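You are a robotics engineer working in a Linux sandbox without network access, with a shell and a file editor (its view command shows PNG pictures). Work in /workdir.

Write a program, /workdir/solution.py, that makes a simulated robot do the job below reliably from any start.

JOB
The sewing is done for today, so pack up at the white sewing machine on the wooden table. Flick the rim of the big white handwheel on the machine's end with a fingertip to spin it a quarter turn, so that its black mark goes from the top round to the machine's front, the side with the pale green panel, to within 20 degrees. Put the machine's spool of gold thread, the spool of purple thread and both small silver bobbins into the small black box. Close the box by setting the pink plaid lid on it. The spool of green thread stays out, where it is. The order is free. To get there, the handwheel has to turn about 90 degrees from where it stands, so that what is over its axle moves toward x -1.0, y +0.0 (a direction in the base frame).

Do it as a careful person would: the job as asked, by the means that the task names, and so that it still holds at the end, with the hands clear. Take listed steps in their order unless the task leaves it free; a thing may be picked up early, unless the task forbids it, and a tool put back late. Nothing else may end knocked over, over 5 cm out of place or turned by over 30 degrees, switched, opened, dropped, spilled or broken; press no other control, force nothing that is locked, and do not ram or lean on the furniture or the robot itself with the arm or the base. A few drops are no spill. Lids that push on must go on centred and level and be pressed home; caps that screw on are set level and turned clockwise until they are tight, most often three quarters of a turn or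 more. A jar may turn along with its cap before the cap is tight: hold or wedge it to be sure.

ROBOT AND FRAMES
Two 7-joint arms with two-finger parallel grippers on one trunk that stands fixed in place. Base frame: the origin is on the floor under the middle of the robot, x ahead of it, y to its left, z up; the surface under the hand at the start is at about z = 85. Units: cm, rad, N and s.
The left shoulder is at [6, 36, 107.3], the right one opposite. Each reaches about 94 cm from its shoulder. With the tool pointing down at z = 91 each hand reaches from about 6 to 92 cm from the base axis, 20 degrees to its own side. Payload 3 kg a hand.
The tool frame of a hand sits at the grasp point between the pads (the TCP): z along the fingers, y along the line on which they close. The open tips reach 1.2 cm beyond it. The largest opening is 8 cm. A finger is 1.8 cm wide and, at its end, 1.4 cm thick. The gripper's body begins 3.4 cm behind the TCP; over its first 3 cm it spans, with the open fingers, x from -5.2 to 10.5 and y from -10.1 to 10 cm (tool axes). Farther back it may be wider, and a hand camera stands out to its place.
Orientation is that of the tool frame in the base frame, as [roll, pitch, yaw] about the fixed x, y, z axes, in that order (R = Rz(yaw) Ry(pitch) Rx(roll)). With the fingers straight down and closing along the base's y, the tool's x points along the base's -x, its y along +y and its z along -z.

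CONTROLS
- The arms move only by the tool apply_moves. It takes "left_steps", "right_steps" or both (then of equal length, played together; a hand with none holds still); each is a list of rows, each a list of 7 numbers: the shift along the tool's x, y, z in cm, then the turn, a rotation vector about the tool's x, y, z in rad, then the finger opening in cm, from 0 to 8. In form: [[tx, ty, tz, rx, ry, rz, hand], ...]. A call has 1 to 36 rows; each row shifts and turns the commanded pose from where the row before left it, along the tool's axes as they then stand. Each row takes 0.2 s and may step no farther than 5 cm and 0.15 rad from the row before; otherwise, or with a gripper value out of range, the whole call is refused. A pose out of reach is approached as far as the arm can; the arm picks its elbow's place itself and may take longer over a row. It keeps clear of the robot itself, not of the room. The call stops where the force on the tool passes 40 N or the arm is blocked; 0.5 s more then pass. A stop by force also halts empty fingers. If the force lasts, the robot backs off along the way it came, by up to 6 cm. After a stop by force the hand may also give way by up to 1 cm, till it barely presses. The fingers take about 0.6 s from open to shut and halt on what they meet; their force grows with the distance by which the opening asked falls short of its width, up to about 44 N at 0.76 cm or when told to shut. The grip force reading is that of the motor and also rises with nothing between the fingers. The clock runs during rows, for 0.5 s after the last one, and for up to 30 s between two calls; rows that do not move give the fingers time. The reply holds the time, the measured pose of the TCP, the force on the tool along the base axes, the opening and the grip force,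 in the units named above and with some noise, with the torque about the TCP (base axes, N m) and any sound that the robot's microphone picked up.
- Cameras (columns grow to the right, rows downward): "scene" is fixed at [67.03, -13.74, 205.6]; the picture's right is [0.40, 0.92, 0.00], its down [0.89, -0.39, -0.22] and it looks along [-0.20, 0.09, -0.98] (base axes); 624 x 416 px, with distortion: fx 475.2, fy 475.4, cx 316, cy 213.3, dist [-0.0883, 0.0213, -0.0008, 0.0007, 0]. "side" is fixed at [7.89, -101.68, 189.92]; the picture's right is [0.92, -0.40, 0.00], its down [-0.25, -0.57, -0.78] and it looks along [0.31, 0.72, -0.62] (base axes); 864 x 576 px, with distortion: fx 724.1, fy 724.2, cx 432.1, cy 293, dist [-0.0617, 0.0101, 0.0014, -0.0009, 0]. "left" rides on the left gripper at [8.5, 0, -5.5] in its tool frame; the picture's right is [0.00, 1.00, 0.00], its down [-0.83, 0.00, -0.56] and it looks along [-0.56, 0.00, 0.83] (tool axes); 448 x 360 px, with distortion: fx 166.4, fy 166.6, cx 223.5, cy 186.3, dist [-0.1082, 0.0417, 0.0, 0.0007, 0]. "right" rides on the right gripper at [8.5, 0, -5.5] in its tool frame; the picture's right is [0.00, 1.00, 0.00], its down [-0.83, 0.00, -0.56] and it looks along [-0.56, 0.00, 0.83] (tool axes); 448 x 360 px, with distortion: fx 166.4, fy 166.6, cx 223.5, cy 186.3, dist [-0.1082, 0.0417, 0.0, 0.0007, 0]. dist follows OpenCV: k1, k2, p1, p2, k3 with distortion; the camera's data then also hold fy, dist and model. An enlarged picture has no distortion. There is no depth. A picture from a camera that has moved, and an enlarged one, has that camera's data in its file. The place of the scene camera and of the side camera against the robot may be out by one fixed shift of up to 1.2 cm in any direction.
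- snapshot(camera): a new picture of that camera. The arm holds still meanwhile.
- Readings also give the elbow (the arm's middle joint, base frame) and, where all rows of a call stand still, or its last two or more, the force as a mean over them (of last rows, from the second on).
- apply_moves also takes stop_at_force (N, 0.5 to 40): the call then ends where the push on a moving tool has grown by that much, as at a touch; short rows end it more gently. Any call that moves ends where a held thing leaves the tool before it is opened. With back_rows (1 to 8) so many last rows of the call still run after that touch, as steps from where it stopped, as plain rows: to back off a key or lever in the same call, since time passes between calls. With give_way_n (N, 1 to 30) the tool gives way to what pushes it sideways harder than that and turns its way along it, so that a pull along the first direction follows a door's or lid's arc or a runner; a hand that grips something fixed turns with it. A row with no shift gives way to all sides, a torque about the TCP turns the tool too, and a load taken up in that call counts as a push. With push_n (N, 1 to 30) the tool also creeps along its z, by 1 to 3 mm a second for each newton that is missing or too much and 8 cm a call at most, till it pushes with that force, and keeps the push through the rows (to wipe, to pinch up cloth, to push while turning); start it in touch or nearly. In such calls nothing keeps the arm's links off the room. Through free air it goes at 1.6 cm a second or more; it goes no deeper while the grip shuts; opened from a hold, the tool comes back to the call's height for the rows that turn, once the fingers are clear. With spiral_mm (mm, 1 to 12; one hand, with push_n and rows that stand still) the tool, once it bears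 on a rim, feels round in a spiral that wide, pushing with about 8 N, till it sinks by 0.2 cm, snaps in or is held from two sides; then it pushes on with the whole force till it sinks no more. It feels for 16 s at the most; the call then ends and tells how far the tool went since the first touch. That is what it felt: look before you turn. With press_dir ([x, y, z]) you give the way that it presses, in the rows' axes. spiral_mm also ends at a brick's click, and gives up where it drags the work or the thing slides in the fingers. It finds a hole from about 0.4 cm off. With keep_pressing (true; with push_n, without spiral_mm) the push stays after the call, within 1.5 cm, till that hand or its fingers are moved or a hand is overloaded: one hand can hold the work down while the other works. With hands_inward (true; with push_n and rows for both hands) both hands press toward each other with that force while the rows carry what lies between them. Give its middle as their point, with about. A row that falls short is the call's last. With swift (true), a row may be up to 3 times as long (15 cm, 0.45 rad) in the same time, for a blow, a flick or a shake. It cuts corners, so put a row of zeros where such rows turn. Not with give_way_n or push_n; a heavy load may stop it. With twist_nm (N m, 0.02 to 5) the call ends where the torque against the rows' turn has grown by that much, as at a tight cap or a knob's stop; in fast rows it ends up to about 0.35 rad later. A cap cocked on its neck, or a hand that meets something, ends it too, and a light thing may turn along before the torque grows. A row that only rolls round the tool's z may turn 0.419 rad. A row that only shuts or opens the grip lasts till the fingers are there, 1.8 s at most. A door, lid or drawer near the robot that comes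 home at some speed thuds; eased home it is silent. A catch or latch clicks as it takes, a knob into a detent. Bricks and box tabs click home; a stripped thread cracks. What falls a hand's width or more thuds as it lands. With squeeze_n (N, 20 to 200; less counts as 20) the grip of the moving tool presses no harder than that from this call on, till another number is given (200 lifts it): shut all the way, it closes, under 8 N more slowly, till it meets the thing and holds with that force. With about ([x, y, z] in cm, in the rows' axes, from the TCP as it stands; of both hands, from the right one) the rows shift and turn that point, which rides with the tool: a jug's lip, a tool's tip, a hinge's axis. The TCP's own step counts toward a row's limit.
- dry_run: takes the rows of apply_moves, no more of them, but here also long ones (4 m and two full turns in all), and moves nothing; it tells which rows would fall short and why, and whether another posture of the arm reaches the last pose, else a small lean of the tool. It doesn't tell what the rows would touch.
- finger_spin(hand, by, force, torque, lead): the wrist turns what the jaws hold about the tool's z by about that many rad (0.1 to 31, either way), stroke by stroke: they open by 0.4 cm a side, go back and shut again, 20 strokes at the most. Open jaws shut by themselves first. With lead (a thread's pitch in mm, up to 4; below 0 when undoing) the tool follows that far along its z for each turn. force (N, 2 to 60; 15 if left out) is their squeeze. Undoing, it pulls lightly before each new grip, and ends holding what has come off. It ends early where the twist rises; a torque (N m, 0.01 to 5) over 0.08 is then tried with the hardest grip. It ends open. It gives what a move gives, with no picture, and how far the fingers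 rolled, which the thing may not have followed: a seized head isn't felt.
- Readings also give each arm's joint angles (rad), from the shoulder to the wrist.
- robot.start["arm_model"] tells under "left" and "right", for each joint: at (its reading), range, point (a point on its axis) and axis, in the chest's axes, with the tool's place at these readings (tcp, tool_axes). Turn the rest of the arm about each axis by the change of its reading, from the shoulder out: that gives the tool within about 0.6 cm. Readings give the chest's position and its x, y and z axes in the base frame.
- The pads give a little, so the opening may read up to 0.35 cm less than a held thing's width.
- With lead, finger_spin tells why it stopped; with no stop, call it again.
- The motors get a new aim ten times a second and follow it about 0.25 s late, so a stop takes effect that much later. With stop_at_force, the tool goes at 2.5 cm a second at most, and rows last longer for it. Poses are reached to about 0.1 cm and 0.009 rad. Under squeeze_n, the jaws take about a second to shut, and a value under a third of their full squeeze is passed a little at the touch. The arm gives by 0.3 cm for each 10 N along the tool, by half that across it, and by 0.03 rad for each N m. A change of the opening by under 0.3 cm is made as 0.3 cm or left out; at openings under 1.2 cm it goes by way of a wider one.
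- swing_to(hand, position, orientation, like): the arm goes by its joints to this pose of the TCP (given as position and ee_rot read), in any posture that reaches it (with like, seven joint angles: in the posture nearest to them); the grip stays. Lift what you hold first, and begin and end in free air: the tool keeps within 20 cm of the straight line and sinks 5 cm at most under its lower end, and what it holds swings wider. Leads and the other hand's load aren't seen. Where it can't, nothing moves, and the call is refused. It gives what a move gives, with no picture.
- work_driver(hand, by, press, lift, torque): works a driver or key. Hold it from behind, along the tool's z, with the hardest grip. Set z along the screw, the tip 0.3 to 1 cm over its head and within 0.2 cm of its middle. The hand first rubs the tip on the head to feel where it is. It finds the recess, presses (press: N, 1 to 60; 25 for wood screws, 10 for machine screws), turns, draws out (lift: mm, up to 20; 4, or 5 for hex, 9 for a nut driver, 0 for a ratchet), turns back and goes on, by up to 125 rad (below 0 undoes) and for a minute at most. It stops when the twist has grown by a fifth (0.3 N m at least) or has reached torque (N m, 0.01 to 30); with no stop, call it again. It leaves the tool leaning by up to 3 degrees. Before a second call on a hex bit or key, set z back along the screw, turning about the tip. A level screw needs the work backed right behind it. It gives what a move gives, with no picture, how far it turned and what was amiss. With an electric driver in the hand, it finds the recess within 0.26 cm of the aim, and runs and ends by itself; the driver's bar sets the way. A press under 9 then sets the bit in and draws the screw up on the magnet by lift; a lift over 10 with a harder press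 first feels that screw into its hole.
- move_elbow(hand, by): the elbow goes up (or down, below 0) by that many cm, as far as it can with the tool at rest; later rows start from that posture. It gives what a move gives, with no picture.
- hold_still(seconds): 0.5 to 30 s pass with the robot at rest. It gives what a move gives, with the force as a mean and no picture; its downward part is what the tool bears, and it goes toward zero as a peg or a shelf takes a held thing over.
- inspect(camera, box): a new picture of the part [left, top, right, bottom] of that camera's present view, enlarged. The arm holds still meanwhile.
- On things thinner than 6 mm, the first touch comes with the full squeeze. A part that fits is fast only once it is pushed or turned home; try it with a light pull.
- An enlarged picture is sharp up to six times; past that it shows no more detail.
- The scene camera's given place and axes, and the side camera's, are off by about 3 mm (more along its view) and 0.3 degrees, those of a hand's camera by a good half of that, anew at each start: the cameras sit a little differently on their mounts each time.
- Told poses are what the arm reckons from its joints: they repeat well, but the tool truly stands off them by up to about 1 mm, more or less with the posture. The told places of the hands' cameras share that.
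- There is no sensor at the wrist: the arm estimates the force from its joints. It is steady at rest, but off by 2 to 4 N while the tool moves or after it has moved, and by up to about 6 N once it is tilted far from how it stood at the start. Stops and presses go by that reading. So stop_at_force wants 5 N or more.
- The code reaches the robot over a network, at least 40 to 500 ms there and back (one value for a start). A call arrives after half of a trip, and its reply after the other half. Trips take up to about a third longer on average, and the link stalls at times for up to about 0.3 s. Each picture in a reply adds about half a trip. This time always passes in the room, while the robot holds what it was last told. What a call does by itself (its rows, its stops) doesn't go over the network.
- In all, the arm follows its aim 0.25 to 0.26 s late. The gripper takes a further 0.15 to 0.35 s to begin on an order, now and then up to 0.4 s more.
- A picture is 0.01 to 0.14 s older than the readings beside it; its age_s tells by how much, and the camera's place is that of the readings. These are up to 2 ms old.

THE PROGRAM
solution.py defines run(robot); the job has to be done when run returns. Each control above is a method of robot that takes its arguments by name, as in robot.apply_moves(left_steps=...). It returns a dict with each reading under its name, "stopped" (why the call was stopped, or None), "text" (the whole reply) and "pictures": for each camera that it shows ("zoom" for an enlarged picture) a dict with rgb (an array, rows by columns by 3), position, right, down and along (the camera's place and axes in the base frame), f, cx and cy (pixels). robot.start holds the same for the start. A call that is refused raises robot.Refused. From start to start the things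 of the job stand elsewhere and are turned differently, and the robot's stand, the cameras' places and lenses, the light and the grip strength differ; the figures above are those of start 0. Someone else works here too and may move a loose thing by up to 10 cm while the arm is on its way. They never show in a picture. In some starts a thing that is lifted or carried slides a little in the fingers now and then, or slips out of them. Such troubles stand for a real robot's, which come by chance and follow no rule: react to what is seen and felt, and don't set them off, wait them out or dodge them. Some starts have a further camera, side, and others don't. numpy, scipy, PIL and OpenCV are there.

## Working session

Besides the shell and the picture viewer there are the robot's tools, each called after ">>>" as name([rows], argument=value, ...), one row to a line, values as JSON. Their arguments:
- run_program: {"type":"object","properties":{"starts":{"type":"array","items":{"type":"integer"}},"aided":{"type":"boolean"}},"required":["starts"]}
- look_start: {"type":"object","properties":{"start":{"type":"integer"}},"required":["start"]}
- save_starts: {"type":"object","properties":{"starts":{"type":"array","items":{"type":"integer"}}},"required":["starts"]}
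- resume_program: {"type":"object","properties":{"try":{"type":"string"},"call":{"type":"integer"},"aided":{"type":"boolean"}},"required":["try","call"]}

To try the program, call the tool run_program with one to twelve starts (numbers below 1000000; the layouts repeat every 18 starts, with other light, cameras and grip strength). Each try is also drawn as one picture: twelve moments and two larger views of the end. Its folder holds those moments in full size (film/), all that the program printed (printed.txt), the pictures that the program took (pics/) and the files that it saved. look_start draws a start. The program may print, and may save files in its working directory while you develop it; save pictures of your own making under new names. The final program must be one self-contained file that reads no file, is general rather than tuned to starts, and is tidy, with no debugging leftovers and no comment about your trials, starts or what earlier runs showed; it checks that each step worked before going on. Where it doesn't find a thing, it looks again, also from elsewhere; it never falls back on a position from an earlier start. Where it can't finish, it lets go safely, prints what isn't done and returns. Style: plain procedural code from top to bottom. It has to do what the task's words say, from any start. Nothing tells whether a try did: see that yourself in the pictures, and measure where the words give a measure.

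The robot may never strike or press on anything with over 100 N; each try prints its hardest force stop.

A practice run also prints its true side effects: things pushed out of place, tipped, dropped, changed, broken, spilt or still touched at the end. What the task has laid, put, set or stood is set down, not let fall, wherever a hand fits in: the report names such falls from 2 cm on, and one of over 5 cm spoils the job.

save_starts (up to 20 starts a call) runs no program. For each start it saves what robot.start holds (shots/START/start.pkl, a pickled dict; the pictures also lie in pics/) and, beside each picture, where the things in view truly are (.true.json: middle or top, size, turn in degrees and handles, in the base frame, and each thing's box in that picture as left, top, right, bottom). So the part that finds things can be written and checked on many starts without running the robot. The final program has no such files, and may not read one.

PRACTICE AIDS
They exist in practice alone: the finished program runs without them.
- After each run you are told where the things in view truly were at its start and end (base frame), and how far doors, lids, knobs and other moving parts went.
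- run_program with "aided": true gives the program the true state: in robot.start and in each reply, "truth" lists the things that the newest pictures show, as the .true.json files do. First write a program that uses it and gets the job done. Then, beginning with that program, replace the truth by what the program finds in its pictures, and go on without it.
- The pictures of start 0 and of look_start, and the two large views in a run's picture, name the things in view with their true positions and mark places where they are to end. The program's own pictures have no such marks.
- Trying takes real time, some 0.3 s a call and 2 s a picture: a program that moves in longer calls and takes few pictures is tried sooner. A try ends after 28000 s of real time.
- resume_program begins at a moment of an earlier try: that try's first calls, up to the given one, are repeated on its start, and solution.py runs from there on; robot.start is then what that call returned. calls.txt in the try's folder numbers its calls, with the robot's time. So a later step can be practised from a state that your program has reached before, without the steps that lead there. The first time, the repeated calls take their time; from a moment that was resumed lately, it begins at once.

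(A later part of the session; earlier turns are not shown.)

```bash
cd /workdir; cat src/5_job.py src/9_dev.py
```

```text
# ---------------------------------------------------------------- the handwheel

def wheel_pose(ahead, up, back=0.0):
    """The right hand, level and open, with its lower fingertip so far past the wheel's front and over its axle."""
    return make_pose(job["wheel"] + [ahead - 4.45, -WHEEL_HALF_WIDTH - back, 4.68 + up], 0, [0, np.pi / 2])


def flick(half, depth):
    """Brush one fingertip down the front of the rim, from half over the axle to half under it."""
    ends = depth + max(abs(half) - 0.7, 0) ** 2 / 12.5
    clear = ends - 0.8
    if move("right", wheel_pose(clear, half, 4), wheel_pose(clear, half)):
        move("right", wheel_pose(ends, half), wheel_pose(depth, 0), wheel_pose(ends, -half),
             wheel_pose(clear, -half), step=4.7)
    up = job["aim"]["right"][2] - wheel_pose(0, 0)[2]
    move("right", wheel_pose(clear - 0.3, up), wheel_pose(clear - 0.3, up, 5))


def spin_wheel():
    """Flick the wheel till its mark stands at the front. True if it does."""
    job["opening"]["right"], depth, before, missed = 8.0, 0.06, None, 0
    for _ in range(10):
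        angle = see_wheel() if travel("right", wheel_pose(2.5 - missed % 3, 0, 11 + missed % 3)) else None
        if angle is None:
            missed += 1
            continue
        missing = wrap(np.pi / 2 - angle)
        if abs(missing) < np.radians(9):
            return True
        if before is not None and abs(wrap(angle - before)) < 0.25 * min(abs(missing), 1):
            depth = min(depth + 0.15, 0.6)
        flick(4.5 * np.sign(missing) if abs(missing) > 1.15 else WHEEL_RADIUS * missing / 2, depth)
        before = angle
    return False


# ---------------------------------------------------------------- taking and setting down

def slant_of(thing, pose):
    """How far the fingertips in this pose lean away from the camera against the thing's own axis."""
    across, _, along = frame_of(thing)[:, 2] @ tool_axes(pose)
    return wrap(np.arctan2(across, along), np.pi)


def grip_pose(thing, yaw, lean):
    """The pose in which the fingers hold a thing; the tips lean away from the camera by lean."""
    kind, axis = thing["kind"], frame_of(thing)[:, 2]
    if kind == "lid":
        return make_pose(thing["at"] + axis * HANG[kind], yaw, thing["lean"] + lean * heading(yaw))
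    pose = make_pose(middle_of(thing), yaw, lean * heading(yaw))
    lowest = pose[2] - half_height(kind, frame_of(thing))
    if kind == "spool":
        upper_end = -np.sign(axis @ tool_axes(pose)[:, 2]) * axis
        pose = shifted(pose, upper_end * (HANG[kind] - SIZE[kind][2] / 2 - 0.9 * abs(slant_of(thing, pose))))
    lift = lowest + 0.2 + TIP * np.cos(lean) + FINGER_HALF_WIDTH[0] * abs(np.sin(lean)) - pose[2]
    return shifted(pose, max(lift, 0) * np.r_[-pose[4:], 1])


def failed_yaws(thing):
    """The yaws with which a hand has tried in vain to take something at this thing's place."""
    return [yaw for place, yaw in job["failures"] if np.linalg.norm((place - middle_of(thing))[:2]) < 2]


def grip_yaws(hand, thing):
    """The yaws in which the fingers close across a thing."""
    if thing["kind"] == "lid":
        return yaws_for(hand, thing["yaw"], np.pi)
    if is_tipped(thing):
        return yaws_for(hand, np.arctan2(*thing["lean"][::-1]), np.pi)
    return yaws_for(hand, 0, np.pi / 12)


def grip_ways(hand, thing, most_slant, offset=0.0):
    """Runs of three poses to look at a thing from, to stand ready and to grip it, the squarest grips first."""
    def cost(grip):
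        failed = sum(abs(wrap(grip[3] - yaw, np.pi)) < 0.6 for yaw in failed_yaws(thing))
        return round(abs(slant_of(thing, grip)), 2) + failed

    for grip in sorted((grip_pose(thing, yaw, lean) for lean in LEANS for yaw in grip_yaws(hand, thing)), key=cost):
        if abs(slant_of(thing, grip)) <= most_slant:
            grip = shifted(grip, np.r_[offset * heading(grip[3]), 0])
            back = UP if on_machine(thing) else -tool_axes(grip)[:, 2]
            far = max((HOVER - grip[2]) / back[2], 9)
            yield [shifted(grip, back * far), shifted(grip, back * 4), grip]


def way_to_grip(hand, thing, most_slant=np.pi):
    """The best run of poses to grip a thing, by its middle unless there is no room for that, or None."""
    wanted = 0.4 if is_tipped(thing) else 1.2
    ways = (choose_way(hand, grip_ways(hand, thing, most_slant, offset), OPENING[thing["kind"]], thing, wanted)
            for offset in (0, 0.55, -0.55))
    return next(filter(None, ways), None)


def holds(hand, kind):
    if kind == "lid":
        return grip_width(hand) > 6 and in_hand(hand, kind) is not None
    return abs(grip_width(hand) - SIZE[kind][0] + 0.1) < 0.35


def let_go(hand, kind):
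    set_fingers(hand, OPENING[kind])


def approach(hand, thing, most_slant):
    """Bring the open fingers right over a thing, looking at it on the way. Returns the way to it, or None."""
    job["opening"][hand], stage = OPENING[thing["kind"]], 0
    for _ in range(8):
        way = way_to_grip(hand, thing, most_slant)
        if way is None or thing["thread"] == "green":
            break
        miss = way[max(stage - 1, 0)] - job["aim"][hand]
        if stage and (np.linalg.norm(miss[:3]) > 1.2 or np.linalg.norm(miss[3:]) > 0.3):
            stage = 0
            rise(hand, way[0][2])
        if stage == 2:
            return way if thing["thread"] or thing["kind"] != "spool" else None
        if not (move(hand, way[1]) if stage else travel(hand, way[0])) or not look_again(hand, thing):
            break
        stage += 1
    rise(hand, max(HOVER, thing["at"][2] + 12))
    return None


def close_fingers(hand, kind):
    """Close the fingers on a thing. The soft lid is only just touched, since it has to keep its width."""
    if kind != "lid":
        set_fingers(hand, 0.0)
        return holds(hand, kind)
    for opening in (6.7, 6.72, 6.75, 6.78):
        set_fingers(hand, 7.1)
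        set_fingers(hand, opening)
        job["reply"] = job["robot"].hold_still(seconds=1.0)
        if grip_width(hand) > 6.65:
            return True
        print("   lid width", grip_width(hand))  #DEV
        let_go(hand, kind)
    return False


def take(hand, thing, most_slant):
    """Grip a thing and lift it. True if the hand then holds it."""
    kind, way = thing["kind"], approach(hand, thing, most_slant)
    if way is None:
        return False
    if move(hand, way[1]):
        feel_toward(hand, way[2])
    grip = job["aim"][hand]
    forget(thing)
    if np.linalg.norm(grip[:3] - way[2][:3]) < 0.6 and close_fingers(hand, kind):
        trace("gripped yaw %.1f slant %.2f" % (way[2][3], slant_of(thing, way[2])), hand, kind)  #DEV
        job["held"] = dict(thing, slant=slant_of(thing, way[2]), grip=(grip[:3] - middle_of(thing)) @ tool_axes(grip))
        move(hand, way[1], step=2.0)
        move(hand, way[0])
        trace("lifted", hand, kind)  #DEV
        if holds(hand, kind):
            inject(hand, kind, "lifted")  #DEV
            return True
    trace("take failed", hand, kind)  #DEV
    let_go(hand, kind)
    move(hand, way[0])
    return False


def ways_to_set_aside(hand):
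    """Runs of three poses that stand the held thing on a free spot which both hands reach, as upright as can be."""
    held, pose = job["held"], job["aim"][hand]
    half = SIZE[held["kind"]][0] / 2
    spots = grid(np.arange(TABLE_EDGE + 6 + half, BOARD[0][0] - half, 2) + job["wheel"][0], np.arange(-24, 25, 3), [TABLE])
    spots = sorted(spots[distance_to_things(spots + UP) > half + 4.5], key=lambda spot: (
        np.linalg.norm(spot[:2] - pose[:2]) + 40 * max(0.7, *[strain(either, spot) for either in HANDS])))
    for lean in dict.fromkeys(np.clip(held["slant"], -0.7, [0.6, 0.5, 0.4, 0.3, 0])):
        height = half_height(held["kind"], turn([0, held["slant"] - lean, 0]))
        for spot in spots:
            end = make_pose(spot + UP * height, pose[3], lean * heading(pose[3]))
            end = shifted(end, tool_axes(end) @ held["grip"])
            yield [shifted(end, UP * 9), shifted(end, UP * 2.5), end]


def set_aside(hand):
    """Stand whatever the hand holds on the table and open the fingers."""
    held, kind = job["held"], job["held"]["kind"]
    for _ in range(3):
        rise(hand)
        if not holds(hand, kind):
            break
        way = choose_way(hand, ways_to_set_aside(hand), OPENING[kind])
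        if way and travel(hand, way[0]) and holds(hand, kind) and move(hand, way[1]):
            feel_toward(hand, way[2])
            trace("set aside", hand, kind)  #DEV
            middle = way[2][:3] - tool_axes(way[2]) @ held["grip"]
            standing = make_thing(kind, np.r_[middle[:2], TABLE], turn(UP * way[2][3]))
            job["things"].append(dict(standing, thread=held["thread"]))
            break
    else:
        if holds(hand, kind):
            feel_toward(hand, at_height(job["aim"][hand], TABLE + HANG[kind]))
    let_go(hand, kind)
    rise(hand)


def ways_to_push(hand, thing):
    """Runs of poses in which the shut fingers push a thing to where they can get round it, the shortest first."""
    kind, middle, frame = thing["kind"], middle_of(thing), frame_of(thing)
    corners = (grid(*[[-0.5, 0, 0.5]] * 3) * SIZE[kind]) @ frame.T
    height = half_height(kind, frame)

    def room(shifts):
        points = np.vstack([middle + corners + shift for shift in shifts])
        return min(distance_to_things(points, thing).min(), distance_to_machine(points, MACHINE_PARTS + [BOARD]).min(),
                   points[:, 0].min() - job["wheel"][0] - TABLE_EDGE, 0.6)

    for length, side, yaw in grid([3, 5, 7, 9, 11], [0, 2, 1, 3], grip_yaws(hand, thing)[:6]):
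        along = np.r_[heading(yaw + side * np.pi / 2), 0]
        moved = dict(thing, at=thing["at"] + along * length)
        if (room(np.outer(np.arange(1, length + 1), along)) > room([0]) - 0.3
                and choose_way(hand, grip_ways(hand, moved, 0.9), OPENING[kind] + 1.5, thing, 0.2)):
            for tips in (min(height - 0.1, 1.15), min(2 * height - 0.4, 1.9)):
                behind = middle - along * ((corners @ along).max() + 1.2) + UP * (tips - height + TIP)
                start = make_pose(behind - 0.8 * along, yaw)
                yield [at_height(start, HOVER), shifted(start, 4.5 * UP), start,
                       *[make_pose(behind + along * part, yaw) for part in (length / 2, length)]]


def push_clear(hand, thing):
    """Push a thing away from whatever keeps the fingers from it. True if the hand has a way to try that."""
    way = choose_way(hand, ways_to_push(hand, thing), 0.0, thing, 0.3)
    job["opening"][hand] = 0.0
    if way is None or not travel(hand, way[0]):
        return False
    if move(hand, way[1]) and feel_toward(hand, way[2]):
        feel_toward(hand, way[-1])
        trace("pushed", hand, thing["kind"])  #DEV
        along = (way[-1] - way[2])[:3] / np.linalg.norm((way[-1] - way[2])[:3])
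        thing["at"] = thing["at"] + along * max((job["aim"][hand] - way[2])[:3] @ along - 0.8, 0)
        move(hand, shifted(job["aim"][hand], -0.5 * along))
    job["failures"] = []
    rise(hand)
    return True


def to_fetch(kind):
    """The known things of a kind that belong in or on the box, the surest and nearest first."""
    things = [thing for thing in things_of(kind) if thing["thread"] != "green"] if things_of("box") else []
    return sorted(things, key=lambda thing: (len(failed_yaws(thing)) // 3, not thing["thread"], thing["at"][0]))


def locate(kind):
    """A thing of this kind to fetch, searched for if none is known, or None."""
    if not to_fetch(kind):
        search()
    if not to_fetch(kind) and kind == "spool":
        for hand in HANDS:
            park(hand)
        job["things"] += filter(None, [find_gold_on_pin()])
    return next(iter(to_fetch(kind)), None)


def direct_hands(thing):
    """The hands that can take a thing squarely and bring it to the box, the handiest first."""
    box = things_of("box")[0]
    limit = max(1, min(strain(hand, box["at"]) for hand in HANDS))
    return [hand for hand in hands_for(thing["at"], box["at"])
            if strain(hand, thing["at"]) <= 1 and strain(hand, box["at"]) <= limit
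            and box_view(hand, box, thing["kind"]) and way_to_grip(hand, thing, SQUARE)]


def fetch(kind):
    """Get a thing of this kind into an upright hand that also reaches the box. Returns the hand, or None."""
    unseen = 0
    for _ in range(12):
        thing = locate(kind)
        if thing is None:
            unseen += 1
            if unseen == len(SURVEY_POSES):
                break
            continue
        failures, direct = len(failed_yaws(thing)), direct_hands(thing)
        hands = direct or [hand for hand in hands_for(thing["at"]) if way_to_grip(hand, thing)]
        if (failures > 2 or not hands) and not on_machine(thing):
            if any(push_clear(hand, thing) for hand in hands_for(thing["at"])):
                continue
        if not hands:
            print("   no way to reach", kind, thing["at"])  #DEV
            forget(thing)
            continue
        hand = hands[failures // 2 % len(hands)]
        if not take(hand, thing, SQUARE if direct else np.pi):
            job["failures"].append((middle_of(thing), job["aim"][hand][3]))
        elif direct:
            return hand
        else:
            set_aside(hand)
    return None


# ---------------------------------------------------------------- filling the box

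def box_view(hand, box, kind):
    """Poses from where the hand looks into the box down into it, turned for putting this kind there, or None."""
    ways = []
    for yaw in yaws_for(hand, box["yaw"] + (0 if kind in ("lid", "fingers") else np.pi / 2), np.pi):
        low = make_pose(box["at"] + UP * 2.0, yaw)
        ways.append([shifted(at_height(low, 103), np.r_[heading(yaw) * 7, 0]), at_height(low, 95), low])
    return choose_way(hand, ways, 2.0, box)


def look_into_box(hand, kind):
    """Go to the box and see where it stands and what is in it. Returns the box, or None."""
    for _ in range(6):
        if not things_of("box"):
            search([hand])
            continue
        box = things_of("box")[0]
        view = box_view(hand, box, kind)
        if view is None or not travel(hand, view[0]):
            return None
        place, yaw = box["at"], box["yaw"]
        if look_again(hand, box) and np.linalg.norm(box["at"] - place) < 1 and abs(box["yaw"] - yaw) < 0.2:
            return box
    return None


def contents_along(side):
    """The box's contents as rows of place along and across the box (from its other end if side is -1), radius and top."""
    rows = [[*side * item["at"][:2], SIZE[item["kind"]][0] / 2, BOX_FLOOR + SIZE[item["kind"]][2]]
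            for item in job["contents"]]
    return np.reshape(rows, (-1, 4))


def bobbin_side():
    """1 if the bobbins stand toward the box's forward end, else -1."""
    return 1 if sum(item["at"][0] for item in job["contents"] if item["kind"] == "bobbin") >= 0 else -1
< truncated lines 336-346 >
...ROM_TIP, FINGER_THICKNESS)
        half = np.interp(level - tips, FINGER_FROM_TIP, FINGER_HALF_WIDTH)
        if item is None:
            reach = np.abs(place) + np.abs(along) * (inner + thick)[:, None] + np.abs(across) * half[:, None]
            room = (BOX_INSIDE - reach).min(axis=1)
        else:
            apart = item[:2] - place
            margin = np.minimum(margin, np.linalg.norm(apart, axis=1) - item[2] - radius)
            room = np.hypot(np.maximum(np.abs((apart * along).sum(axis=1)) - inner - thick, 0),
                            np.maximum(np.abs((apart * across).sum(axis=1)) - half, 0)) - item[2]
        margin = np.where(tips > level + 0.15, margin, np.minimum(margin, room))
    return margin


def plan_spot(kind, contents):
    """Where to lower a thing into the box, and where to slide it to there; the bobbins' end lies ahead."""
    lowest = max(BOX_FLOOR + 0.1 + HANG[kind], RIM + 0.25 - 3.4)
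    spots = grid(np.arange(-2.8, 2.81, 0.1), np.arange(-1.6, 1.61, 0.1), [-0.15, 0, 0.15],
                 lowest + np.array([0, 0.8, 1.5]))
    margin = spot_margins(spots, kind, contents)
    cost = 0.12 * (spots[:, 3] - lowest) + 0.2 * np.abs(spots[:, 2])
    if kind == "bobbin":
        cost += 0.1 * np.abs(np.abs(spots[:, 1]) - 1.2) + 0.03 * np.abs(spots[:, 0] - 0.1)
    elif (contents[:, 2] > 1.2).sum() == 0:
        tucked = np.argmax(np.where(spots[:, 3] == lowest, np.minimum(margin, 0.05) * 10, -99)
                           + 0.5 * spots[:, 0] + np.abs(spots[:, 1]) - 5 * np.abs(spots[:, 2]))
        best = np.argmax(np.minimum(margin, 0.5) - 5 * cost - 0.1 * np.linalg.norm(spots - spots[tucked], axis=1))
        return spots[best], spots[tucked]
    best = np.argmax(np.minimum(margin, 0.35) - cost)
    if margin[best] < 0.2: print("   spot", kind, spots[best].round(2), "margin", margin[best].round(2))  #DEV
    return spots[best], spots[best]


def stow(hand, kind):
    """Set the held thing down in the box. True if the box then holds one such thing more."""
    box = look_into_box(hand, kind)
    held = in_hand(hand, kind) if box and holds(hand, kind) else None
    if held is None or abs(held["at"][0]) > 0.6 or abs(held["axes"][0, 2]) > 0.15:
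        return False
    count, side = packed(kind), bobbin_side()
    hand_yaw = job["aim"][hand][3] + wrap(box["yaw"] + np.pi / 2 - job["aim"][hand][3], np.pi)
    slid = np.r_[heading(hand_yaw) * held["at"][0], max(held["at"][2] - HANG[kind] - 0.1, 0)]
    lowered, tucked = [make_pose(box["at"] + turn(UP * box["yaw"]) @ [*side * spot[:2], spot[3] - TABLE] + slid,
                                 hand_yaw + spot[2]) for spot in plan_spot(kind, contents_along(side))]
    above = shifted(lowered, UP * (RIM + 1.5 - BOX_FLOOR))
    if not (move(hand, at_height(above, HOVER), above) and holds(hand, kind) and box_in_place(hand, box)):
        return False
    if not feel_toward(hand, lowered) and job["aim"][hand][2] > lowered[2] + 0.9:
        trace("blocked", hand, kind)  #DEV
        return False
    trace("down", hand, kind)  #DEV
    if not box_in_place(hand, box):
        return False
    move(hand, at_height(tucked, job["aim"][hand][2]), step=0.5)
    set_fingers(hand, SIZE[kind][0] + 0.3)
    rise(hand, 96)
    let_go(hand, kind)
    return look_into_box(hand, kind) is not None and packed(kind) > count


def push_bobbins_to_end():
    """Make room for the spools: the shut fingers push the bobbins to one end of the box."""
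    for _ in range(3):
        if not things_of("box") or packed("spool") or not packed("bobbin"):
            return
        hand = hands_for(things_of("box")[0]["at"])[0]
        job["opening"][hand] = 0.0
        box = look_into_box(hand, "fingers")
        last = min(contents_along(bobbin_side())[:, 0], default=3)
        if box is None or not -0.8 < last < 2.6:
            return
        hand_yaw = job["aim"][hand][3] + wrap(box["yaw"] - job["aim"][hand][3], np.pi)
        start, end, back = [make_pose(box["at"] + np.r_[heading(box["yaw"]) * bobbin_side() * along, 2.05], hand_yaw)
                            for along in (max(last - 2.4, -2.85), 1.08, 0.7)]
        if (move(hand, at_height(start, HOVER), at_height(start, RIM + 2)) and box_in_place(hand, box)
                and feel_toward(hand, start)):
            feel_toward(hand, end)
            move(hand, back)
        rise(hand, 96)


def pack(kind):
    """Put the two bobbins or the two spools into the box. True if they are in it."""
    for _ in range(7):
        if packed(kind) >= 2:
            break
        if kind == "spool":
            push_bobbins_to_end()
        hand = fetch(kind)
        if hand is None:
            if things_of("box"):
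                look_into_box(hands_for(things_of("box")[0]["at"])[0], kind)
            break
        if not any(rise(hand) and holds(hand, kind) and stow(hand, kind) for _ in range(2)):
            set_aside(hand)
            look_into_box(hand, kind)
    return packed(kind) >= 2


# ---------------------------------------------------------------- closing the box

def lid_pose(box, yaw, held, offset, height, tilt):
    """The hand's pose that puts the lid's lower edge at this height, offset and tilted toward one corner."""
    frame = turn(UP * yaw)
    axes = lean_axes((frame @ [-0.07 * tilt, -0.10 * tilt, 0])[:2]) @ frame @ held["axes"].T
    return pose_of(box["at"] + frame @ [offset, offset, height - TABLE] - axes @ held["at"], axes, yaw)


def set_lid(hand):
    """Hook the held lid over one corner of the box, then level it, lower it and let go. True if it was let go."""
    box = look_into_box(hand, "lid")
    held = in_hand(hand, "lid")
    if box is None or held is None:
        return False
    yaw = job["aim"][hand][3] + wrap(box["yaw"] - job["aim"][hand][3], np.pi)
    above = lid_pose(box, yaw, held, 0.4, RIM + 1.8, 1)
    held = in_hand(hand, "lid") if move(hand, at_height(above, HOVER), above) and box_in_place(hand, box) else None
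    if held is None:
        return False
    trace("over", hand, "lid")  #DEV
    for offset, height, tilt in ((0.4, RIM, 1), (-0.3, RIM, 1), (-0.35, RIM - 0.2, 0.15), (-0.35, RIM - 0.6, 0)):
        move(hand, lid_pose(box, yaw, held, offset, height, tilt), step=0.25)
    trace("level", hand, "lid")  #DEV
    goal = lid_pose(box, yaw, held, -0.3, SEATED_LID, 0)
    for _ in range(3):
        touched = not feel_toward(hand, goal)
        trace("seat", hand, "lid")  #DEV
        held, pose = in_hand(hand, "lid"), measured(hand)
        gap = 0 if held is None else (pose[:3] + tool_axes(pose) @ held["at"])[2] - SEATED_LID
        if touched or gap < 0.3:
            break
        goal = shifted(goal, -UP * gap)
    if gap > 0.5 or not box_in_place(hand, box, 0.8):
        return False
    let_go(hand, "lid")
    rise(hand)
    return True


def close_box():
    """Put the lid on the box. True if it is seen to sit there."""
    for _ in range(4):
        hand = fetch("lid")
        if hand is None:
            return False
        if not any(rise(hand) and set_lid(hand) for _ in range(2)):
            set_aside(hand)
        elif lid_is_on(hand, things_of("box")[0]):
            return True
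    return False


# ---------------------------------------------------------------- the job

def do_job(done):
    """Do the steps one after another and note in done which of them were seen to work."""
    for hand in HANDS:
        set_fingers(hand, 8.0)
        if not calibrate(hand):
            move(hand, shifted(job["aim"][hand], [-5, 0, 0]) + [0, 0, 0, 0, 0.3, 0])
            calibrate(hand)
    gold = find_gold_on_pin()
    if gold is None:
        return
    job["things"], job["wheel"] = [gold], gold["at"] - SPOOL_PIN
    search()
    done["wheel"] = spin_wheel()
    for kind in ("bobbin", "spool") * 2:
        done[kind] = done[kind] or pack(kind)
    done["lid"] = close_box()
    for hand in HANDS:
        park(hand)


def run(robot):
    start = robot.start
    job.update({"robot": robot, "reply": start, "arm_model": start["arm_model"], "chest": np.array(start["chest position"]),
                "first posture": {hand: list(start[hand + "_joint angles"]) for hand in HANDS},
                "aim": {hand: np.zeros(6) for hand in HANDS}, "opening": {hand: 8.0 for hand in HANDS},
                "settled": True, "things": [], "contents": [], "failures": [], "searches": 0})
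    job["aim"] = {hand: measured(hand) for hand in HANDS}
    job["lens"] = {hand: lens_of(hand) for hand in HANDS}
    done = dict.fromkeys(STEPS, False)
    do_job(done)
    missing = [text for step, text in STEPS.items() if not done[step]]
    print("Not done: " + "; ".join(missing) + "." if missing else "All done.")


import pickle, sys
LOG=[]
NAMES={'black pin box':'box','plaid box lid':'lid','bobbin':'bobbin','gold topstitching thread':'spool','thread spool':'spool'}
def truths(kind=None):
    return [dict(kind=NAMES[t['name']],at=np.array([*t['centre'][:2],t['foot_top_z'][0]]),yaw=np.radians(t['yaw']),tilt=t['tilt'],centre=np.array(t['centre'])) for t in job['reply'].get('truth') or [] if t['name'] in NAMES and kind in (None,NAMES[t['name']])]
def log_picture(hand,point,reply):
    r=job['reply']; pose=measured(hand); p=dict(reply['pictures']['zoom']); r['truth']=reply.get('truth')
    LOG.append(dict(tag=sys._getframe(2).f_code.co_name,hand=hand,pic=p,pose=pose,width=grip_width(hand),truth=r.get('truth'),point=point,time=r['time'],position=pose[:3]+tool_axes(pose)@job['lens'][hand]['mount']))
def log_search():
    T=[t for l in LOG[-8:] for t in (l['truth'] or []) if t['name'] in NAMES]
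    def err(th): return min([np.linalg.norm(th['at'][:2]-t['centre'][:2]) for t in T]+[99])
    print('   SEARCH t',job['reply']['time'],'#%d'%len(LOG),' '.join('%s(%.0f,%.0f|%.2f%s)'%(t['thread'] or t['kind'],*t['at'][:2],t['score'],' ERR %.1f'%err(t) if T and err(t)>0.7 and t['thread']!='green' and t['at'][2]<100 else '') for t in job['things']))
def log_seen(thing,seen):
    T=truths(seen['kind']); e=min([np.linalg.norm(t['centre']-middle_of(seen)) for t in T]+[99]) if T else 0
    if np.linalg.norm(thing['at']-seen['at'])>1 or e>0.35 or thing['thread']!=seen['thread'] or seen['lean'].any(): print('   seen',seen['thread'] or seen['kind'],'lean',seen['lean'].round(2),thing['at'].round(1),'->',seen['at'].round(1),'score %.2f err %.2f'%(seen['score'],e),'t',job['reply']['time'],'#%d'%(len(LOG)-1))
def log_held(hand,kind,place,frame,score):
    c=place+frame[:,2]*SIZE[kind][2]/2; T=truths(kind); e=min([np.linalg.norm(t['centre']-c) for t in T]+[99]) if T else 0; p=measured(hand); rel=(place-p[:3])@tool_axes(p)-UP*HANG[kind]
    if e>0.35 or score<0.45 or np.linalg.norm(rel)>0.4: print('   held',kind,'rel',rel.round(2),'tilt %.2f score %.2f err %.2f'%(np.arccos(frame[2,2]),score,e),'t',job['reply']['time'],'#%d'%(len(LOG)-1))
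def log_wall(box,score):
    T=truths('box'); e=np.linalg.norm(T[0]['at']-box['at']) if T else 0
    if score<0.36 or e>0.5: print('   wall score %.2f box err %.2f'%(score,e),'t',job['reply']['time'],'#%d'%(len(LOG)-1))
def log_wheel(place,score,mark):
    T=[t for t in job['reply'].get('truth') or [] if t['name']=='handwheel']
    print('   wheel %.0f (%d) score %.2f'%(np.degrees(np.angle(mark.sum())),len(mark),score),'moved',(place-job['wheel']).round(1),*(('err',(place-T[0]['centre']).round(2),T[0]['now']) if T else ()))
def trace(tag,hand,kind):
    p=measured(hand); c=truths(kind); stop=(job['reply']['stopped'] or '')[:60]
    if not c:
        if stop or tag in('blocked','take failed','set aside'): print('  ',tag,hand[0],kind,'w',grip_width(hand),'at',p[:3].round(1),'t',job['reply']['time'],stop)
        return
    t=min(c,key=lambda t:np.linalg.norm(t['centre']-p[:3])); rel=tool_axes(p).T@(t['centre']-p[:3]); last=job.get('rel'); job['rel']=rel
    quiet=(tag in('lifted','down','over','level','seat') and last is not None and np.linalg.norm(rel-last)<0.3) or (tag.endswith('0.00') and np.hypot(*rel[:2])<0.3)
    if stop or not quiet: print('  ',tag,hand[0],kind,'rel',rel.round(1),'tilt',t['tilt'],'w',grip_width(hand),'at',p[:3].round(1),'t',job['reply']['time'],stop)
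FAULTS={}
def inject(hand,kind,when):
    if not FAULTS.get(kind): return
    mode=FAULTS[kind].pop(0)
    if mode is None: return
    rng=job.setdefault('rng',np.random.default_rng(int(job['robot'].start['pictures']['left']['rgb'].sum())))
    W=job['wheel']; box=things_of('box')[0]; rise(hand)
    for _ in range(80):
        at={'table':np.r_[W[0]+rng.uniform(-38,-26),rng.uniform(-15,15),85],'edge':np.r_[W[0]-rng.uniform(20.5,22.5),W[1]-rng.uniform(5,16),85],
            'board':np.r_[W[0]-rng.uniform(15,19),W[1]-rng.uniform(8,18),86.6],'box':box['at']+np.r_[rng.uniform(-1,1,2)*[2,2],0]+UP*3,
            'rim':box['at']+np.r_[rng.uniform(2.5,5.5)*heading(rng.uniform(0,6.3)),0]+UP*3,
            'near':box['at']+np.r_[rng.uniform(4,9.5)*heading(rng.uniform(0,6.3)),0]}[mode]
        gap=distance_to_things(at[None]+UP)[0]-SIZE[kind][1]/2
        if mode in('table','edge','board') and gap<3 or mode=='near' and not 0.3<gap<1.2: continue
        l=-rng.uniform(0.6,1.0)*(kind=='spool')*(mode!='box' or 0.7)*(mode!='board' or rng.random()<.5); yaw=job['aim'][hand][3]+rng.uniform(-1.5,1.5)
        if kind=='bobbin' and mode in('table','edge'): l=-1.0
        if mode=='near' and kind=='lid': yaw=yaws_for(hand,np.arctan2(*(at-box['at'])[1::-1])+np.pi/2,np.pi)[0]
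        p=make_pose(at+UP*(HANG[kind]+(0.3 if mode=='near' else 3)),yaw,l*heading(yaw))
        if mode=='near' and kind=='lid' and distance_to_things(at+UP+border(SIZE[kind][:2]/2,16)[0]@turn(UP*yaw).T).min()<0.3: continue
        if mode=='near' and kind=='lid': p[2]+=2.0
        if (mode=='near' or choose_way(hand,[[at_height(p,101),p]],4.0,None,0.3)) and travel(hand,at_height(p,101)):
            feel_toward(hand,p); break
    set_fingers(hand,8.0 if kind=='lid' else 4.5); job['reply']=job['robot'].hold_still(seconds=1.5)
    move(hand,make_pose(np.r_[job['aim'][hand][:2],103],job['aim'][hand][3])); set_fingers(hand,0.0)
    look(hand,np.r_[job['aim'][hand][:2],85],16)
    T=sorted(truths(kind),key=lambda t:np.linalg.norm(t['centre']-job['aim'][hand][:3]))
    print('   INJECT',kind,mode,p[:3].round(1),'now',T and (T[0]['centre'].tolist(),T[0]['tilt']),'#%d'%(len(LOG)-1))
MOVES=[]
class Spy:
    def __init__(s,r): s.r=r
    def __getattr__(s,n):
        f=getattr(s.r,n)
        if n not in('apply_moves','swing_to','move_elbow'): return f
        def g(**k):
            r=f(**k); MOVES.append(dict({a:b for a,b in r.items() if a not in('pictures','text')},call=n,args=k,who=[sys._getframe(i).f_code.co_name for i in (2,3)])); return r
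        return g
real_run=run
def run(robot):
    try: real_run(Spy(robot))
    finally: print('t',job['reply']['time'],[(c['kind'][0],*c['at'][:2].round(1).tolist()) for c in job['contents']]); pickle.dump(dict(log=LOG,moves=MOVES,lens=job['lens'],wheel=job.get('wheel'),start={k:v for k,v in robot.start.items() if k!='pictures'}),open('log.pkl','wb'))
```

```bash
cd /workdir; sed -n 333,350p src/5_job.py; for s in 22 36 43; do echo == $s; cut -c1-190 runs/030_start$s/printed.txt | head -48; done
```

```text
def bobbin_side():
    """1 if the bobbins stand toward the box's forward end, else -1."""
    return 1 if sum(item["at"][0] for item in job["contents"] if item["kind"] == "bobbin") >= 0 else -1


def spot_margins(spots, kind, contents):
    """How much room a thing and the fingers round it have at spots of place, twist and height in the box."""
    radius, place = SIZE[kind][0] / 2, spots[:, :2]
    margin = (BOX_INSIDE - radius - np.abs(place)).min(axis=1)
    tips = spots[:, 3] - TIP
    along, across = heading(spots[:, 2]).T, heading(spots[:, 2] + np.pi / 2).T
    inner = radius + 0.15
    for level, item in [(RIM, None)] + [(item[3], item) for item in contents]:
        thick = np.interp(level - tips, FINGER_FROM_TIP, FINGER_THICKNESS)
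        half = np.interp(level - tips, FINGER_FROM_TIP, FINGER_HALF_WIDTH)
        if item is None:
            reach = np.abs(place) + np.abs(along) * (inner + thick)[:, None] + np.abs(across) * half[:, None]
            room = (BOX_INSIDE - reach).min(axis=1)
== 22
   calib left [ 8.52 -0.04 -5.41] 0.69
   calib right [ 8.56  0.05 -5.63] 0.65
   SEARCH t 20.4 #12 gold(72,10|0.38) box(24,-9|0.52) lid(25,6|0.60) green(35,-30|0.53) spool(32,-19|0.65) bobbin(56,9|0.66) bobbin(31,25|0.50)
   gripped yaw -2.9 slant 0.30 l bobbin rel [-0.  -0.   1.1] tilt 0 w 1.95 at [31.6 25.  86.6] t 72.4 
   INJECT bobbin table [38.2  1.8 89.4] now ([48.1, 11.1, 85.6], 180) #14
   gripped yaw 0.0 slant 0.42 l bobbin rel [ 0.  -0.   1.1] tilt 0 w 1.95 at [55.1  8.6 86.6] t 129.2 
   set aside l bobbin rel [ 0.  -0.   1.1] tilt 1 w 1.95 at [45.8  9.  86.6] t 138.3 
   untwist left 0.815 -> 0.192 144.6 
   seen bobbin lean [0. 0.] [46.2  9.  85. ] -> [48.1 11.2 85. ] score 0.56 err 0.08 t 148.0 #17
   SEARCH t 204.9 #33 gold(72,10|0.38) box(24,-9|0.42) lid(25,6|0.51) spool(32,-19|0.66) green(35,-30|0.61) bobbin(46,9|0.51)
   lifted l bobbin rel [ 0.  -0.1  1.1] tilt 0 w 1.92 at [46.1  9.1 99. ] t 250.0 
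   gripped yaw -1.0 slant 0.20 l spool rel [0.4 0.  1.7] tilt 1 w 2.57 at [ 71.5   9.9 118.4] t 338.3 
   INJECT spool edge [ 47.9 -14.   92.1] now ([46.6, -14.5, 87.2], 59) #45
   seen purple lean [0. 0.] [ 31.7 -19.4  85. ] -> [ 31.7 -19.3  85. ] score 0.68 err 0.04 t 374.4 #46
   set aside l spool rel [-0.  -0.   1.9] tilt 0 w 2.51 at [ 40.4 -15.   89.1] t 393.1 
   SEARCH t 453.1 #63 box(24,-9|0.62) lid(25,6|0.61) green(35,-30|0.65) gold(46,-15|0.00 ERR 0.7)
   seen gold lean [-0.98 -0.3 ] [ 45.9 -14.7  85. ] -> [ 44.8 -15.   86.1] score 0.64 err 0.04 t 478.9 #64
   seen gold lean [-0.98 -0.31] [ 44.8 -15.   86.1] -> [ 44.9 -15.   86.1] score 0.56 err 0.02 t 494.2 #65
   seen gold lean [-0.99 -0.3 ] [ 44.9 -15.   86.1] -> [ 44.8 -15.   86.1] score 0.56 err 0.05 t 499.5 #66
   gripped yaw 0.3 slant 0.33 r spool rel [ 0.6 -0.   1.6] tilt 59 w 2.54 at [ 48.  -14.1  88.1] t 507.9 
   lifted r spool rel [-0.4 -0.   2.3] tilt 31 w 2.54 at [ 56.8 -11.5  98.9] t 510.6 
   set aside r spool rel [-0.4 -0.   2.3] tilt 30 w 2.45 at [ 46.4 -11.9  91. ] t 517.3 stopped in row 3 (right hand): the force on the tool changed
   seen gold lean [-1.57 -0.01] [ 46.5 -12.   85. ] -> [ 43.2 -11.2  86.3] score 0.54 err 0.07 t 532.8 #68
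   seen gold lean [-1.57 -0.01] [ 43.2 -11.2  86.3] -> [ 43.1 -11.3  86.3] score 0.59 err 0.06 t 546.3 #69
   seen gold lean [-1.57 -0.08] [ 43.1 -11.3  86.3] -> [ 43.4 -11.4  86.3] score 0.50 err 0.16 t 551.3 #70
   gripped yaw -3.1 slant 0.87 l spool rel [ 0.8 -0.   1.2] tilt 90 w 2.48 at [ 43.9 -11.4  86.7] t 558.9 
   INJECT spool table [39.  -1.5 92.1] now ([40.4, -1.0, 86.3], 90) #71
   SEARCH t 599.1 #80 box(24,-9|0.54) lid(25,6|0.62) green(35,-30|0.52) gold(41,-1|0.00)
   seen gold lean [-1.48 -0.52] [40.5 -0.9 85. ] -> [38.4 -1.7 86.3] score 0.55 err 0.03 t 625.4 #81
   seen gold lean [1.49 0.51] [38.4 -1.7 86.3] -> [42.3 -0.4 86.3] score 0.55 err 0.13 t 640.2 #82
   seen gold lean [1.49 0.5 ] [42.3 -0.4 86.3] -> [42.3 -0.4 86.3] score 0.52 err 0.13 t 646.2 #83
   gripped yaw -2.8 slant 0.87 l spool rel [ 1.  -0.   1.3] tilt 90 w 2.48 at [38.9 -1.5 86.7] t 654.9 
   set aside l spool rel [0.9 0.  1.2] tilt 15 w 2.48 at [32.4 -3.  88.9] t 665.6 
   spot spool [-1.   1.2  0.  89.6] margin 0.2
   lid width 6.63
   lid width 6.63
   INJECT lid near [31.6 -5.5 89.6] now ([31.6, -5.5, 86.2], 0) #94
   held lid rel [0.44 0.   2.07] tilt 0.60 score 0.39 err 20.77 t 774.6 #96
   wall score 0.33 box err 0.01 t 781.0 #97
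   held lid rel [ 0.57 -0.15 -0.33] tilt 0.81 score 0.04 err 11.48 t 781.0 #98
   held lid rel [-0.1  -0.03  1.16] tilt 0.30 score 0.05 err 21.51 t 788.2 #100
   SEARCH t 811.5 #109 box(23,-9|0.42) lid(32,-5|0.48) green(35,-30|0.63)
   pushed l lid rel [-5.7 -0.1  1.1] tilt 0 w 0.0 at [31.3 -4.4 87.3] t 842.1 
   lifted l lid rel [ 0.   0.1 12.7] tilt 0 w 6.67 at [33.5 -9.6 98.9] t 863.2 
   held lid rel [1.33 0.05 0.53] tilt 0.28 score 0.18 err 11.19 t 864.5 #111
   take failed l lid rel [-0.   0.1 12.7] tilt 0 w 6.67 at [33.5 -9.6 98.9] t 864.5 
   SEARCH t 881.2 #120 box(23,-9|0.52) lid(34,-10|0.48) green(35,-30|0.64)
   held lid rel [ 0.11 -0.    0.66] tilt 0.12 score 0.61 err 0.06 t 930.6 #126
== 36
   calib left [ 8.49  0.18 -5.61] 0.62
   calib right [ 8.51  0.21 -5.47] 0.64
   SEARCH t 16.8 #12 gold(82,10|0.30) box(36,-4|0.54) lid(42,11|0.48) purple(50,-41|0.69) green(45,-30|0.68) bobbin(66,31|0.52) bobbin(52,14|0.49)
   INJECT bobbin table [47.9 -5.  89.4] now ([44.4, -3.8, 86.0], 90) #14
   gripped yaw 0.0 slant 0.42 l bobbin rel [-0.  -0.   1.1] tilt 0 w 1.92 at [65.1 31.3 86.6] t 110.8 
   set aside l bobbin rel [ 0.  -0.   1.2] tilt 1 w 1.92 at [55.7 21.  86.7] t 119.8 
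   SEARCH t 178.3 #33 gold(82,10|0.30) box(36,-4|0.56) lid(42,11|0.50) purple(50,-41|0.68) green(45,-30|0.67) bobbin(45,-4|0.00)
   seen bobbin lean [ 1.5  -0.47] [44.9 -4.2 85. ] -> [45. -4. 86.] score 0.35 err 0.07 t 205.4 #34
   seen bobbin lean [-1.49  0.49] [45. -4. 86.] -> [43.9 -3.6 86. ] score 0.37 err 0.08 t 214.0 #35
   seen bobbin lean [-1.5   0.47] [43.9 -3.6 86. ] -> [43.9 -3.6 86. ] score 0.41 err 0.08 t 219.6 #36
   gripped yaw -0.3 slant 1.02 l bobbin rel [ 0.  -0.   0.8] tilt 91 w 1.98 at [44.8 -3.9 86.7] t 227.3 
   MOVE FAILED left 235.4 [-0.  -0.  -0.1] [ 49.8 -14.9  95.8  -0.3   0.4  -0.1] elbow [21.81, 23.91, 133.21] : the held thing left the tool; the commanded pose i
   TRAVEL FAILED left [ 49.8 -14.9  95.8  -0.3   0.4  -0.1] False
   SEARCH t 251.0 #45 gold(82,10|0.30) box(36,-3|0.56) lid(42,11|0.45) purple(50,-41|0.68) green(45,-30|0.67) bobbin(45,-12|0.58)
   INJECT bobbin edge [56.8 -4.2 89.4] now ([56.7, -6.5, 85.6], 180) #47
   TRAVEL FAILED left [ 36.5 -10.4 103.   -1.4   0.    0. ] True
   SWING left [ 56.9  -4.1 102.9   1.5   0.    0. ] True
   SEARCH t 347.0 #57 gold(82,10|0.30) box(36,-4|0.55) lid(42,11|0.49) purple(50,-41|0.68) green(45,-30|0.67) bobbin(57,-7|0.61)
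   INJECT spool edge [57.7 -3.7 92.1] now ([41.9, -5.9, 86.3], 90) #69
   TRAVEL FAILED right [ 34.8   3.6 103.    1.7   0.    0. ] True
   SWING right [ 57.7  -3.6 103.   -1.5  -0.    0. ] True
   seen spool lean [0. 0.] [ 81.6   9.9 114.5] -> [ 81.6  10.  114.5] score 0.26 err 0.07 t 535.4 #72
   seen spool lean [0. 0.] [ 81.6  10.  114.5] -> [ 81.6  10.  114.5] score 0.33 err 0.11 t 541.4 #73
   gripped yaw -3.1 slant -0.55 l spool rel [-0.9  0.1  1.2] tilt 0 w 2.56 at [ 81.6  10.  118.1] t 550.5 
   set aside l spool rel [-0.8 -0.   1.3] tilt 0 w 2.56 at [56.4  9.1 88.6] t 561.3 
   MOVE FAILED left 583.7 [4.8 4.8 0. ] [ 44.3  -2.8 103.   -2.3   0.    0. ] elbow [13.91, 30.29, 138.5] : the held thing left the tool; the commanded pose i
   TRAVEL FAILED left [ 36.6 -10.3 103.   -1.4   0.    0. ] False
   SEARCH t 615.6 #87 box(36,-4|0.55) lid(42,11|0.49) gold(47,2|0.68) green(45,-30|0.67) purple(42,-6|0.00)
   seen purple lean [0.92 1.28] [41.7 -6.4 85. ] -> [43.1 -4.3 86.3] score 0.44 err 0.09 t 639.6 #88
   no way to reach spool [43.12174428 -4.28461144 86.3       ]
   down l spool rel [-0.1 -0.   2.2] tilt 0 w 2.45 at [35.8 -2.4 89.7] t 675.2 stopped in row 13 (left hand): the force on the tool changed
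   SEARCH t 696.5 #104 box(36,-3|0.54) lid(42,11|0.43) green(45,-30|0.65) purple(44,-8|0.00)
   seen purple lean [0.88 1.3 ] [44.  -7.6 85. ] -> [45.2 -5.6 86.3] score 0.61 err 0.04 t 722.9 #105
   seen purple lean [0.88 1.3 ] [45.2 -5.6 86.3] -> [45.2 -5.7 86.3] score 0.52 err 0.04 t 734.0 #106
   seen purple lean [-0.88 -1.3 ] [45.2 -5.7 86.3] -> [42.8 -9.1 86.3] score 0.63 err 0.04 t 739.6 #107
   pushed l spool rel [ 3.  -0.3  1. ] tilt 90 w 0.0 at [43.9 -7.6 87.3] t 759.7 
   untwist left 1.023 -> 0.175 765.4 
   seen purple lean [0.87 1.31] [44.5 -6.6 86.3] -> [46.5 -3.2 86.3] score 0.52 err 0.08 t 775.3 #108
   seen purple lean [-0.87 -1.31] [46.5 -3.2 86.3] -> [44.2 -6.7 86.3] score 0.59 err 0.10 t 780.6 #109
   gripped yaw 1.0 slant 0.87 l spool rel [ 1.  -0.   1.4] tilt 90 w 2.49 at [46.2 -3.6 86.7] t 788.0 
   INJECT spool table [46.3 -3.4 92.1] now ([46.4, -0.3, 87.1], 0) #110
   untwist left -1.283 -> -1.543 813.0 
   untwist left -2.485 -> -0.003 825.1 
   SEARCH t 829.8 #119 box(36,-4|0.55) lid(42,11|0.50) purple(47,-0|0.70) green(45,-30|0.67)
   INJECT lid near [27.1 -7.6 89.6] now [] #129
   held lid rel [1.57 0.11 0.7 ] tilt 0.13 score 0.07 err 0.00 t 926.7 #131
   held lid rel [0.64 0.26 0.62] tilt 0.27 score 0.04 err 0.00 t 930.8 #133
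   SEARCH t 946.0 #142 box(36,-3|0.58) green(45,-30|0.68)
== 43
   calib left [ 8.63  0.06 -5.87] 0.63
   calib right [ 8.55  0.01 -5.63] 0.66
   SEARCH t 17.7 #12 gold(86,15|0.38) box(40,-6|0.62) lid(39,12|0.52) purple(52,-34|0.68) green(50,-25|0.68) bobbin(69,34|0.60) bobbin(55,13|0.59)
   INJECT bobbin table [ 52.4 -12.3  89.4] now ([48.6, -16.5, 85.6], 180) #14
   gripped yaw 0.0 slant 0.42 l bobbin rel [0.  0.  1.2] tilt 1 w 1.92 at [69.  34.1 86.7] t 108.5 
   set aside l bobbin rel [0.1 0.  1.2] tilt 2 w 1.92 at [58.4  9.  86.7] t 118.2 
   SEARCH t 172.3 #33 gold(86,15|0.38) box(40,-6|0.55) lid(39,12|0.55) purple(52,-34|0.68) green(50,-25|0.69) bobbin(49,-17|0.49)
   INJECT spool edge [62.2 -3.4 92.1] now ([49.0, -6.2, 86.3], 90) #45
   seen spool lean [0. 0.] [ 86.3  14.8 114.5] -> [ 86.6  15.1 114.5] score 0.30 err 0.09 t 348.6 #48
   seen spool lean [0. 0.] [ 86.6  15.1 114.5] -> [ 86.5  15.  114.5] score 0.35 err 0.05 t 357.2 #49
   gripped yaw -3.1 slant -0.70 l spool rel [-0.9  0.   1.1] tilt 0 w 2.57 at [ 86.5  15.  118. ] t 370.1 
   set aside l spool rel [-0.9  0.   1.1] tilt 0 w 2.57 at [61.1  3.  88.5] t 382.8 
   untwist left 1.03 -> 0.286 388.8 
   SEARCH t 439.4 #65 box(40,-6|0.59) lid(39,12|0.50) green(50,-25|0.66) purple(49,-6|0.00) bobbin(50,-8|0.00 ERR 1.7) bobbin(48,-8|0.00 ERR 1.5)
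   seen purple lean [-0.08 -1.57] [48.9 -5.6 85. ] -> [48.9 -8.3 86.3] score 0.62 err 0.04 t 473.3 #66
   pushed r spool rel [-3.  -0.2  1.8] tilt 90 w 0.0 at [48.9 -6.4 88.1] t 493.2 
   seen purple lean [0.09 1.57] [49.  -5.2 86.3] -> [49.5 -1.2 86.3] score 0.54 err 0.09 t 498.5 #67
   seen purple lean [-0.09 -1.57] [49.5 -1.2 86.3] -> [49.2 -5.4 86.3] score 0.63 err 0.09 t 503.3 #68
   gripped yaw 1.5 slant 0.87 r spool rel [ 1.  -0.   1.3] tilt 90 w 2.47 at [49.5 -1.8 86.7] t 510.4 
   set aside r spool rel [0.9 0.  1.3] tilt 165 w 2.47 at [51.1  9.  89. ] t 520.0 
   INJECT spool table [55.2  7.7 92.1] now ([60.2, 4.2, 86.3], 90) #71
   SEARCH t 583.6 #81 box(40,-6|0.61) lid(39,12|0.52) green(50,-25|0.68) purple(60,4|0.00)
   seen purple lean [-1.28  0.91] [60.4  3.7 85. ] -> [58.4  5.4 86.3] score 0.62 err 0.04 t 609.8 #82
   seen purple lean [-1.28  0.91] [58.4  5.4 86.3] -> [58.4  5.5 86.3] score 0.59 err 0.11 t 619.4 #83
   seen purple lean [ 1.27 -0.92] [58.4  5.5 86.3] -> [61.8  3.  86.3] score 0.40 err 0.06 t 624.7 #84
   seen purple lean [-1.28  0.91] [61.8  3.  86.3] -> [58.6  5.4 86.3] score 0.61 err 0.07 t 638.2 #85
   seen purple lean [-1.28  0.91] [58.6  5.4 86.3] -> [58.6  5.3 86.3] score 0.51 err 0.16 t 643.8 #86
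   gripped yaw -3.8 slant 0.87 l spool rel [0.8 0.  1. ] tilt 90 w 2.47 at [59.1  4.9 86.6] t 651.8 
   TRAVEL FAILED left [51.1 12.  97.9 -3.8 -0.5  0.3] True
   SWING left [50.7 11.  99.  -3.8  0.6 -0.4] True
   set aside l spool rel [ 0.8 -0.   1.1] tilt 165 w 2.47 at [51.  12.  88.9] t 679.0 
   seen purple lean [0. 0.] [51.1 12.  85. ] -> [52.  11.3 85. ] score 0.65 err 0.11 t 684.9 #87
   MOVE FAILED right 746.6 [ 2.3 18.7 -0. ] [ 35.9 -12.  101.    2.6   0.    0. ] elbow [11.69, -28.81, 138.61] ): the held thing left the tool; the commanded pose 
   TRAVEL FAILED right [ 35.9 -12.  101.    2.6   0.    0. ] False
   INJECT lid near [ 35.9 -12.   89.6] now ([35.9, -11.9, 86.2], 0) #97
   held lid rel [-2.61  0.58  0.78] tilt 0.47 score 0.44 err 18.33 t 769.4 #99
   held lid rel [ 1.17 -0.01  0.74] tilt 0.43 score 0.06 err 11.53 t 773.9 #101
   held lid rel [ 0.56 -0.21 -0.47] tilt 0.10 score 0.03 err 18.50 t 779.3 #103
   SEARCH t 799.8 #112 box(40,-5|0.49) lid(36,-12|0.48) green(50,-25|0.69)
   pushed l lid rel [-5.7 -0.1  1.1] tilt 0 w 0.0 at [ 36.9 -12.5  87.3] t 831.3 
   lid on: z 0.04 tilt 0.015 score 0.68 [-0.3 -0.1]
All done.
t 884.4 [('s', -1.0, -1.1), ('s', 0.7, 1.3), ('b', 3.0, 1.0), ('b', 3.0, -1.2)]
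```

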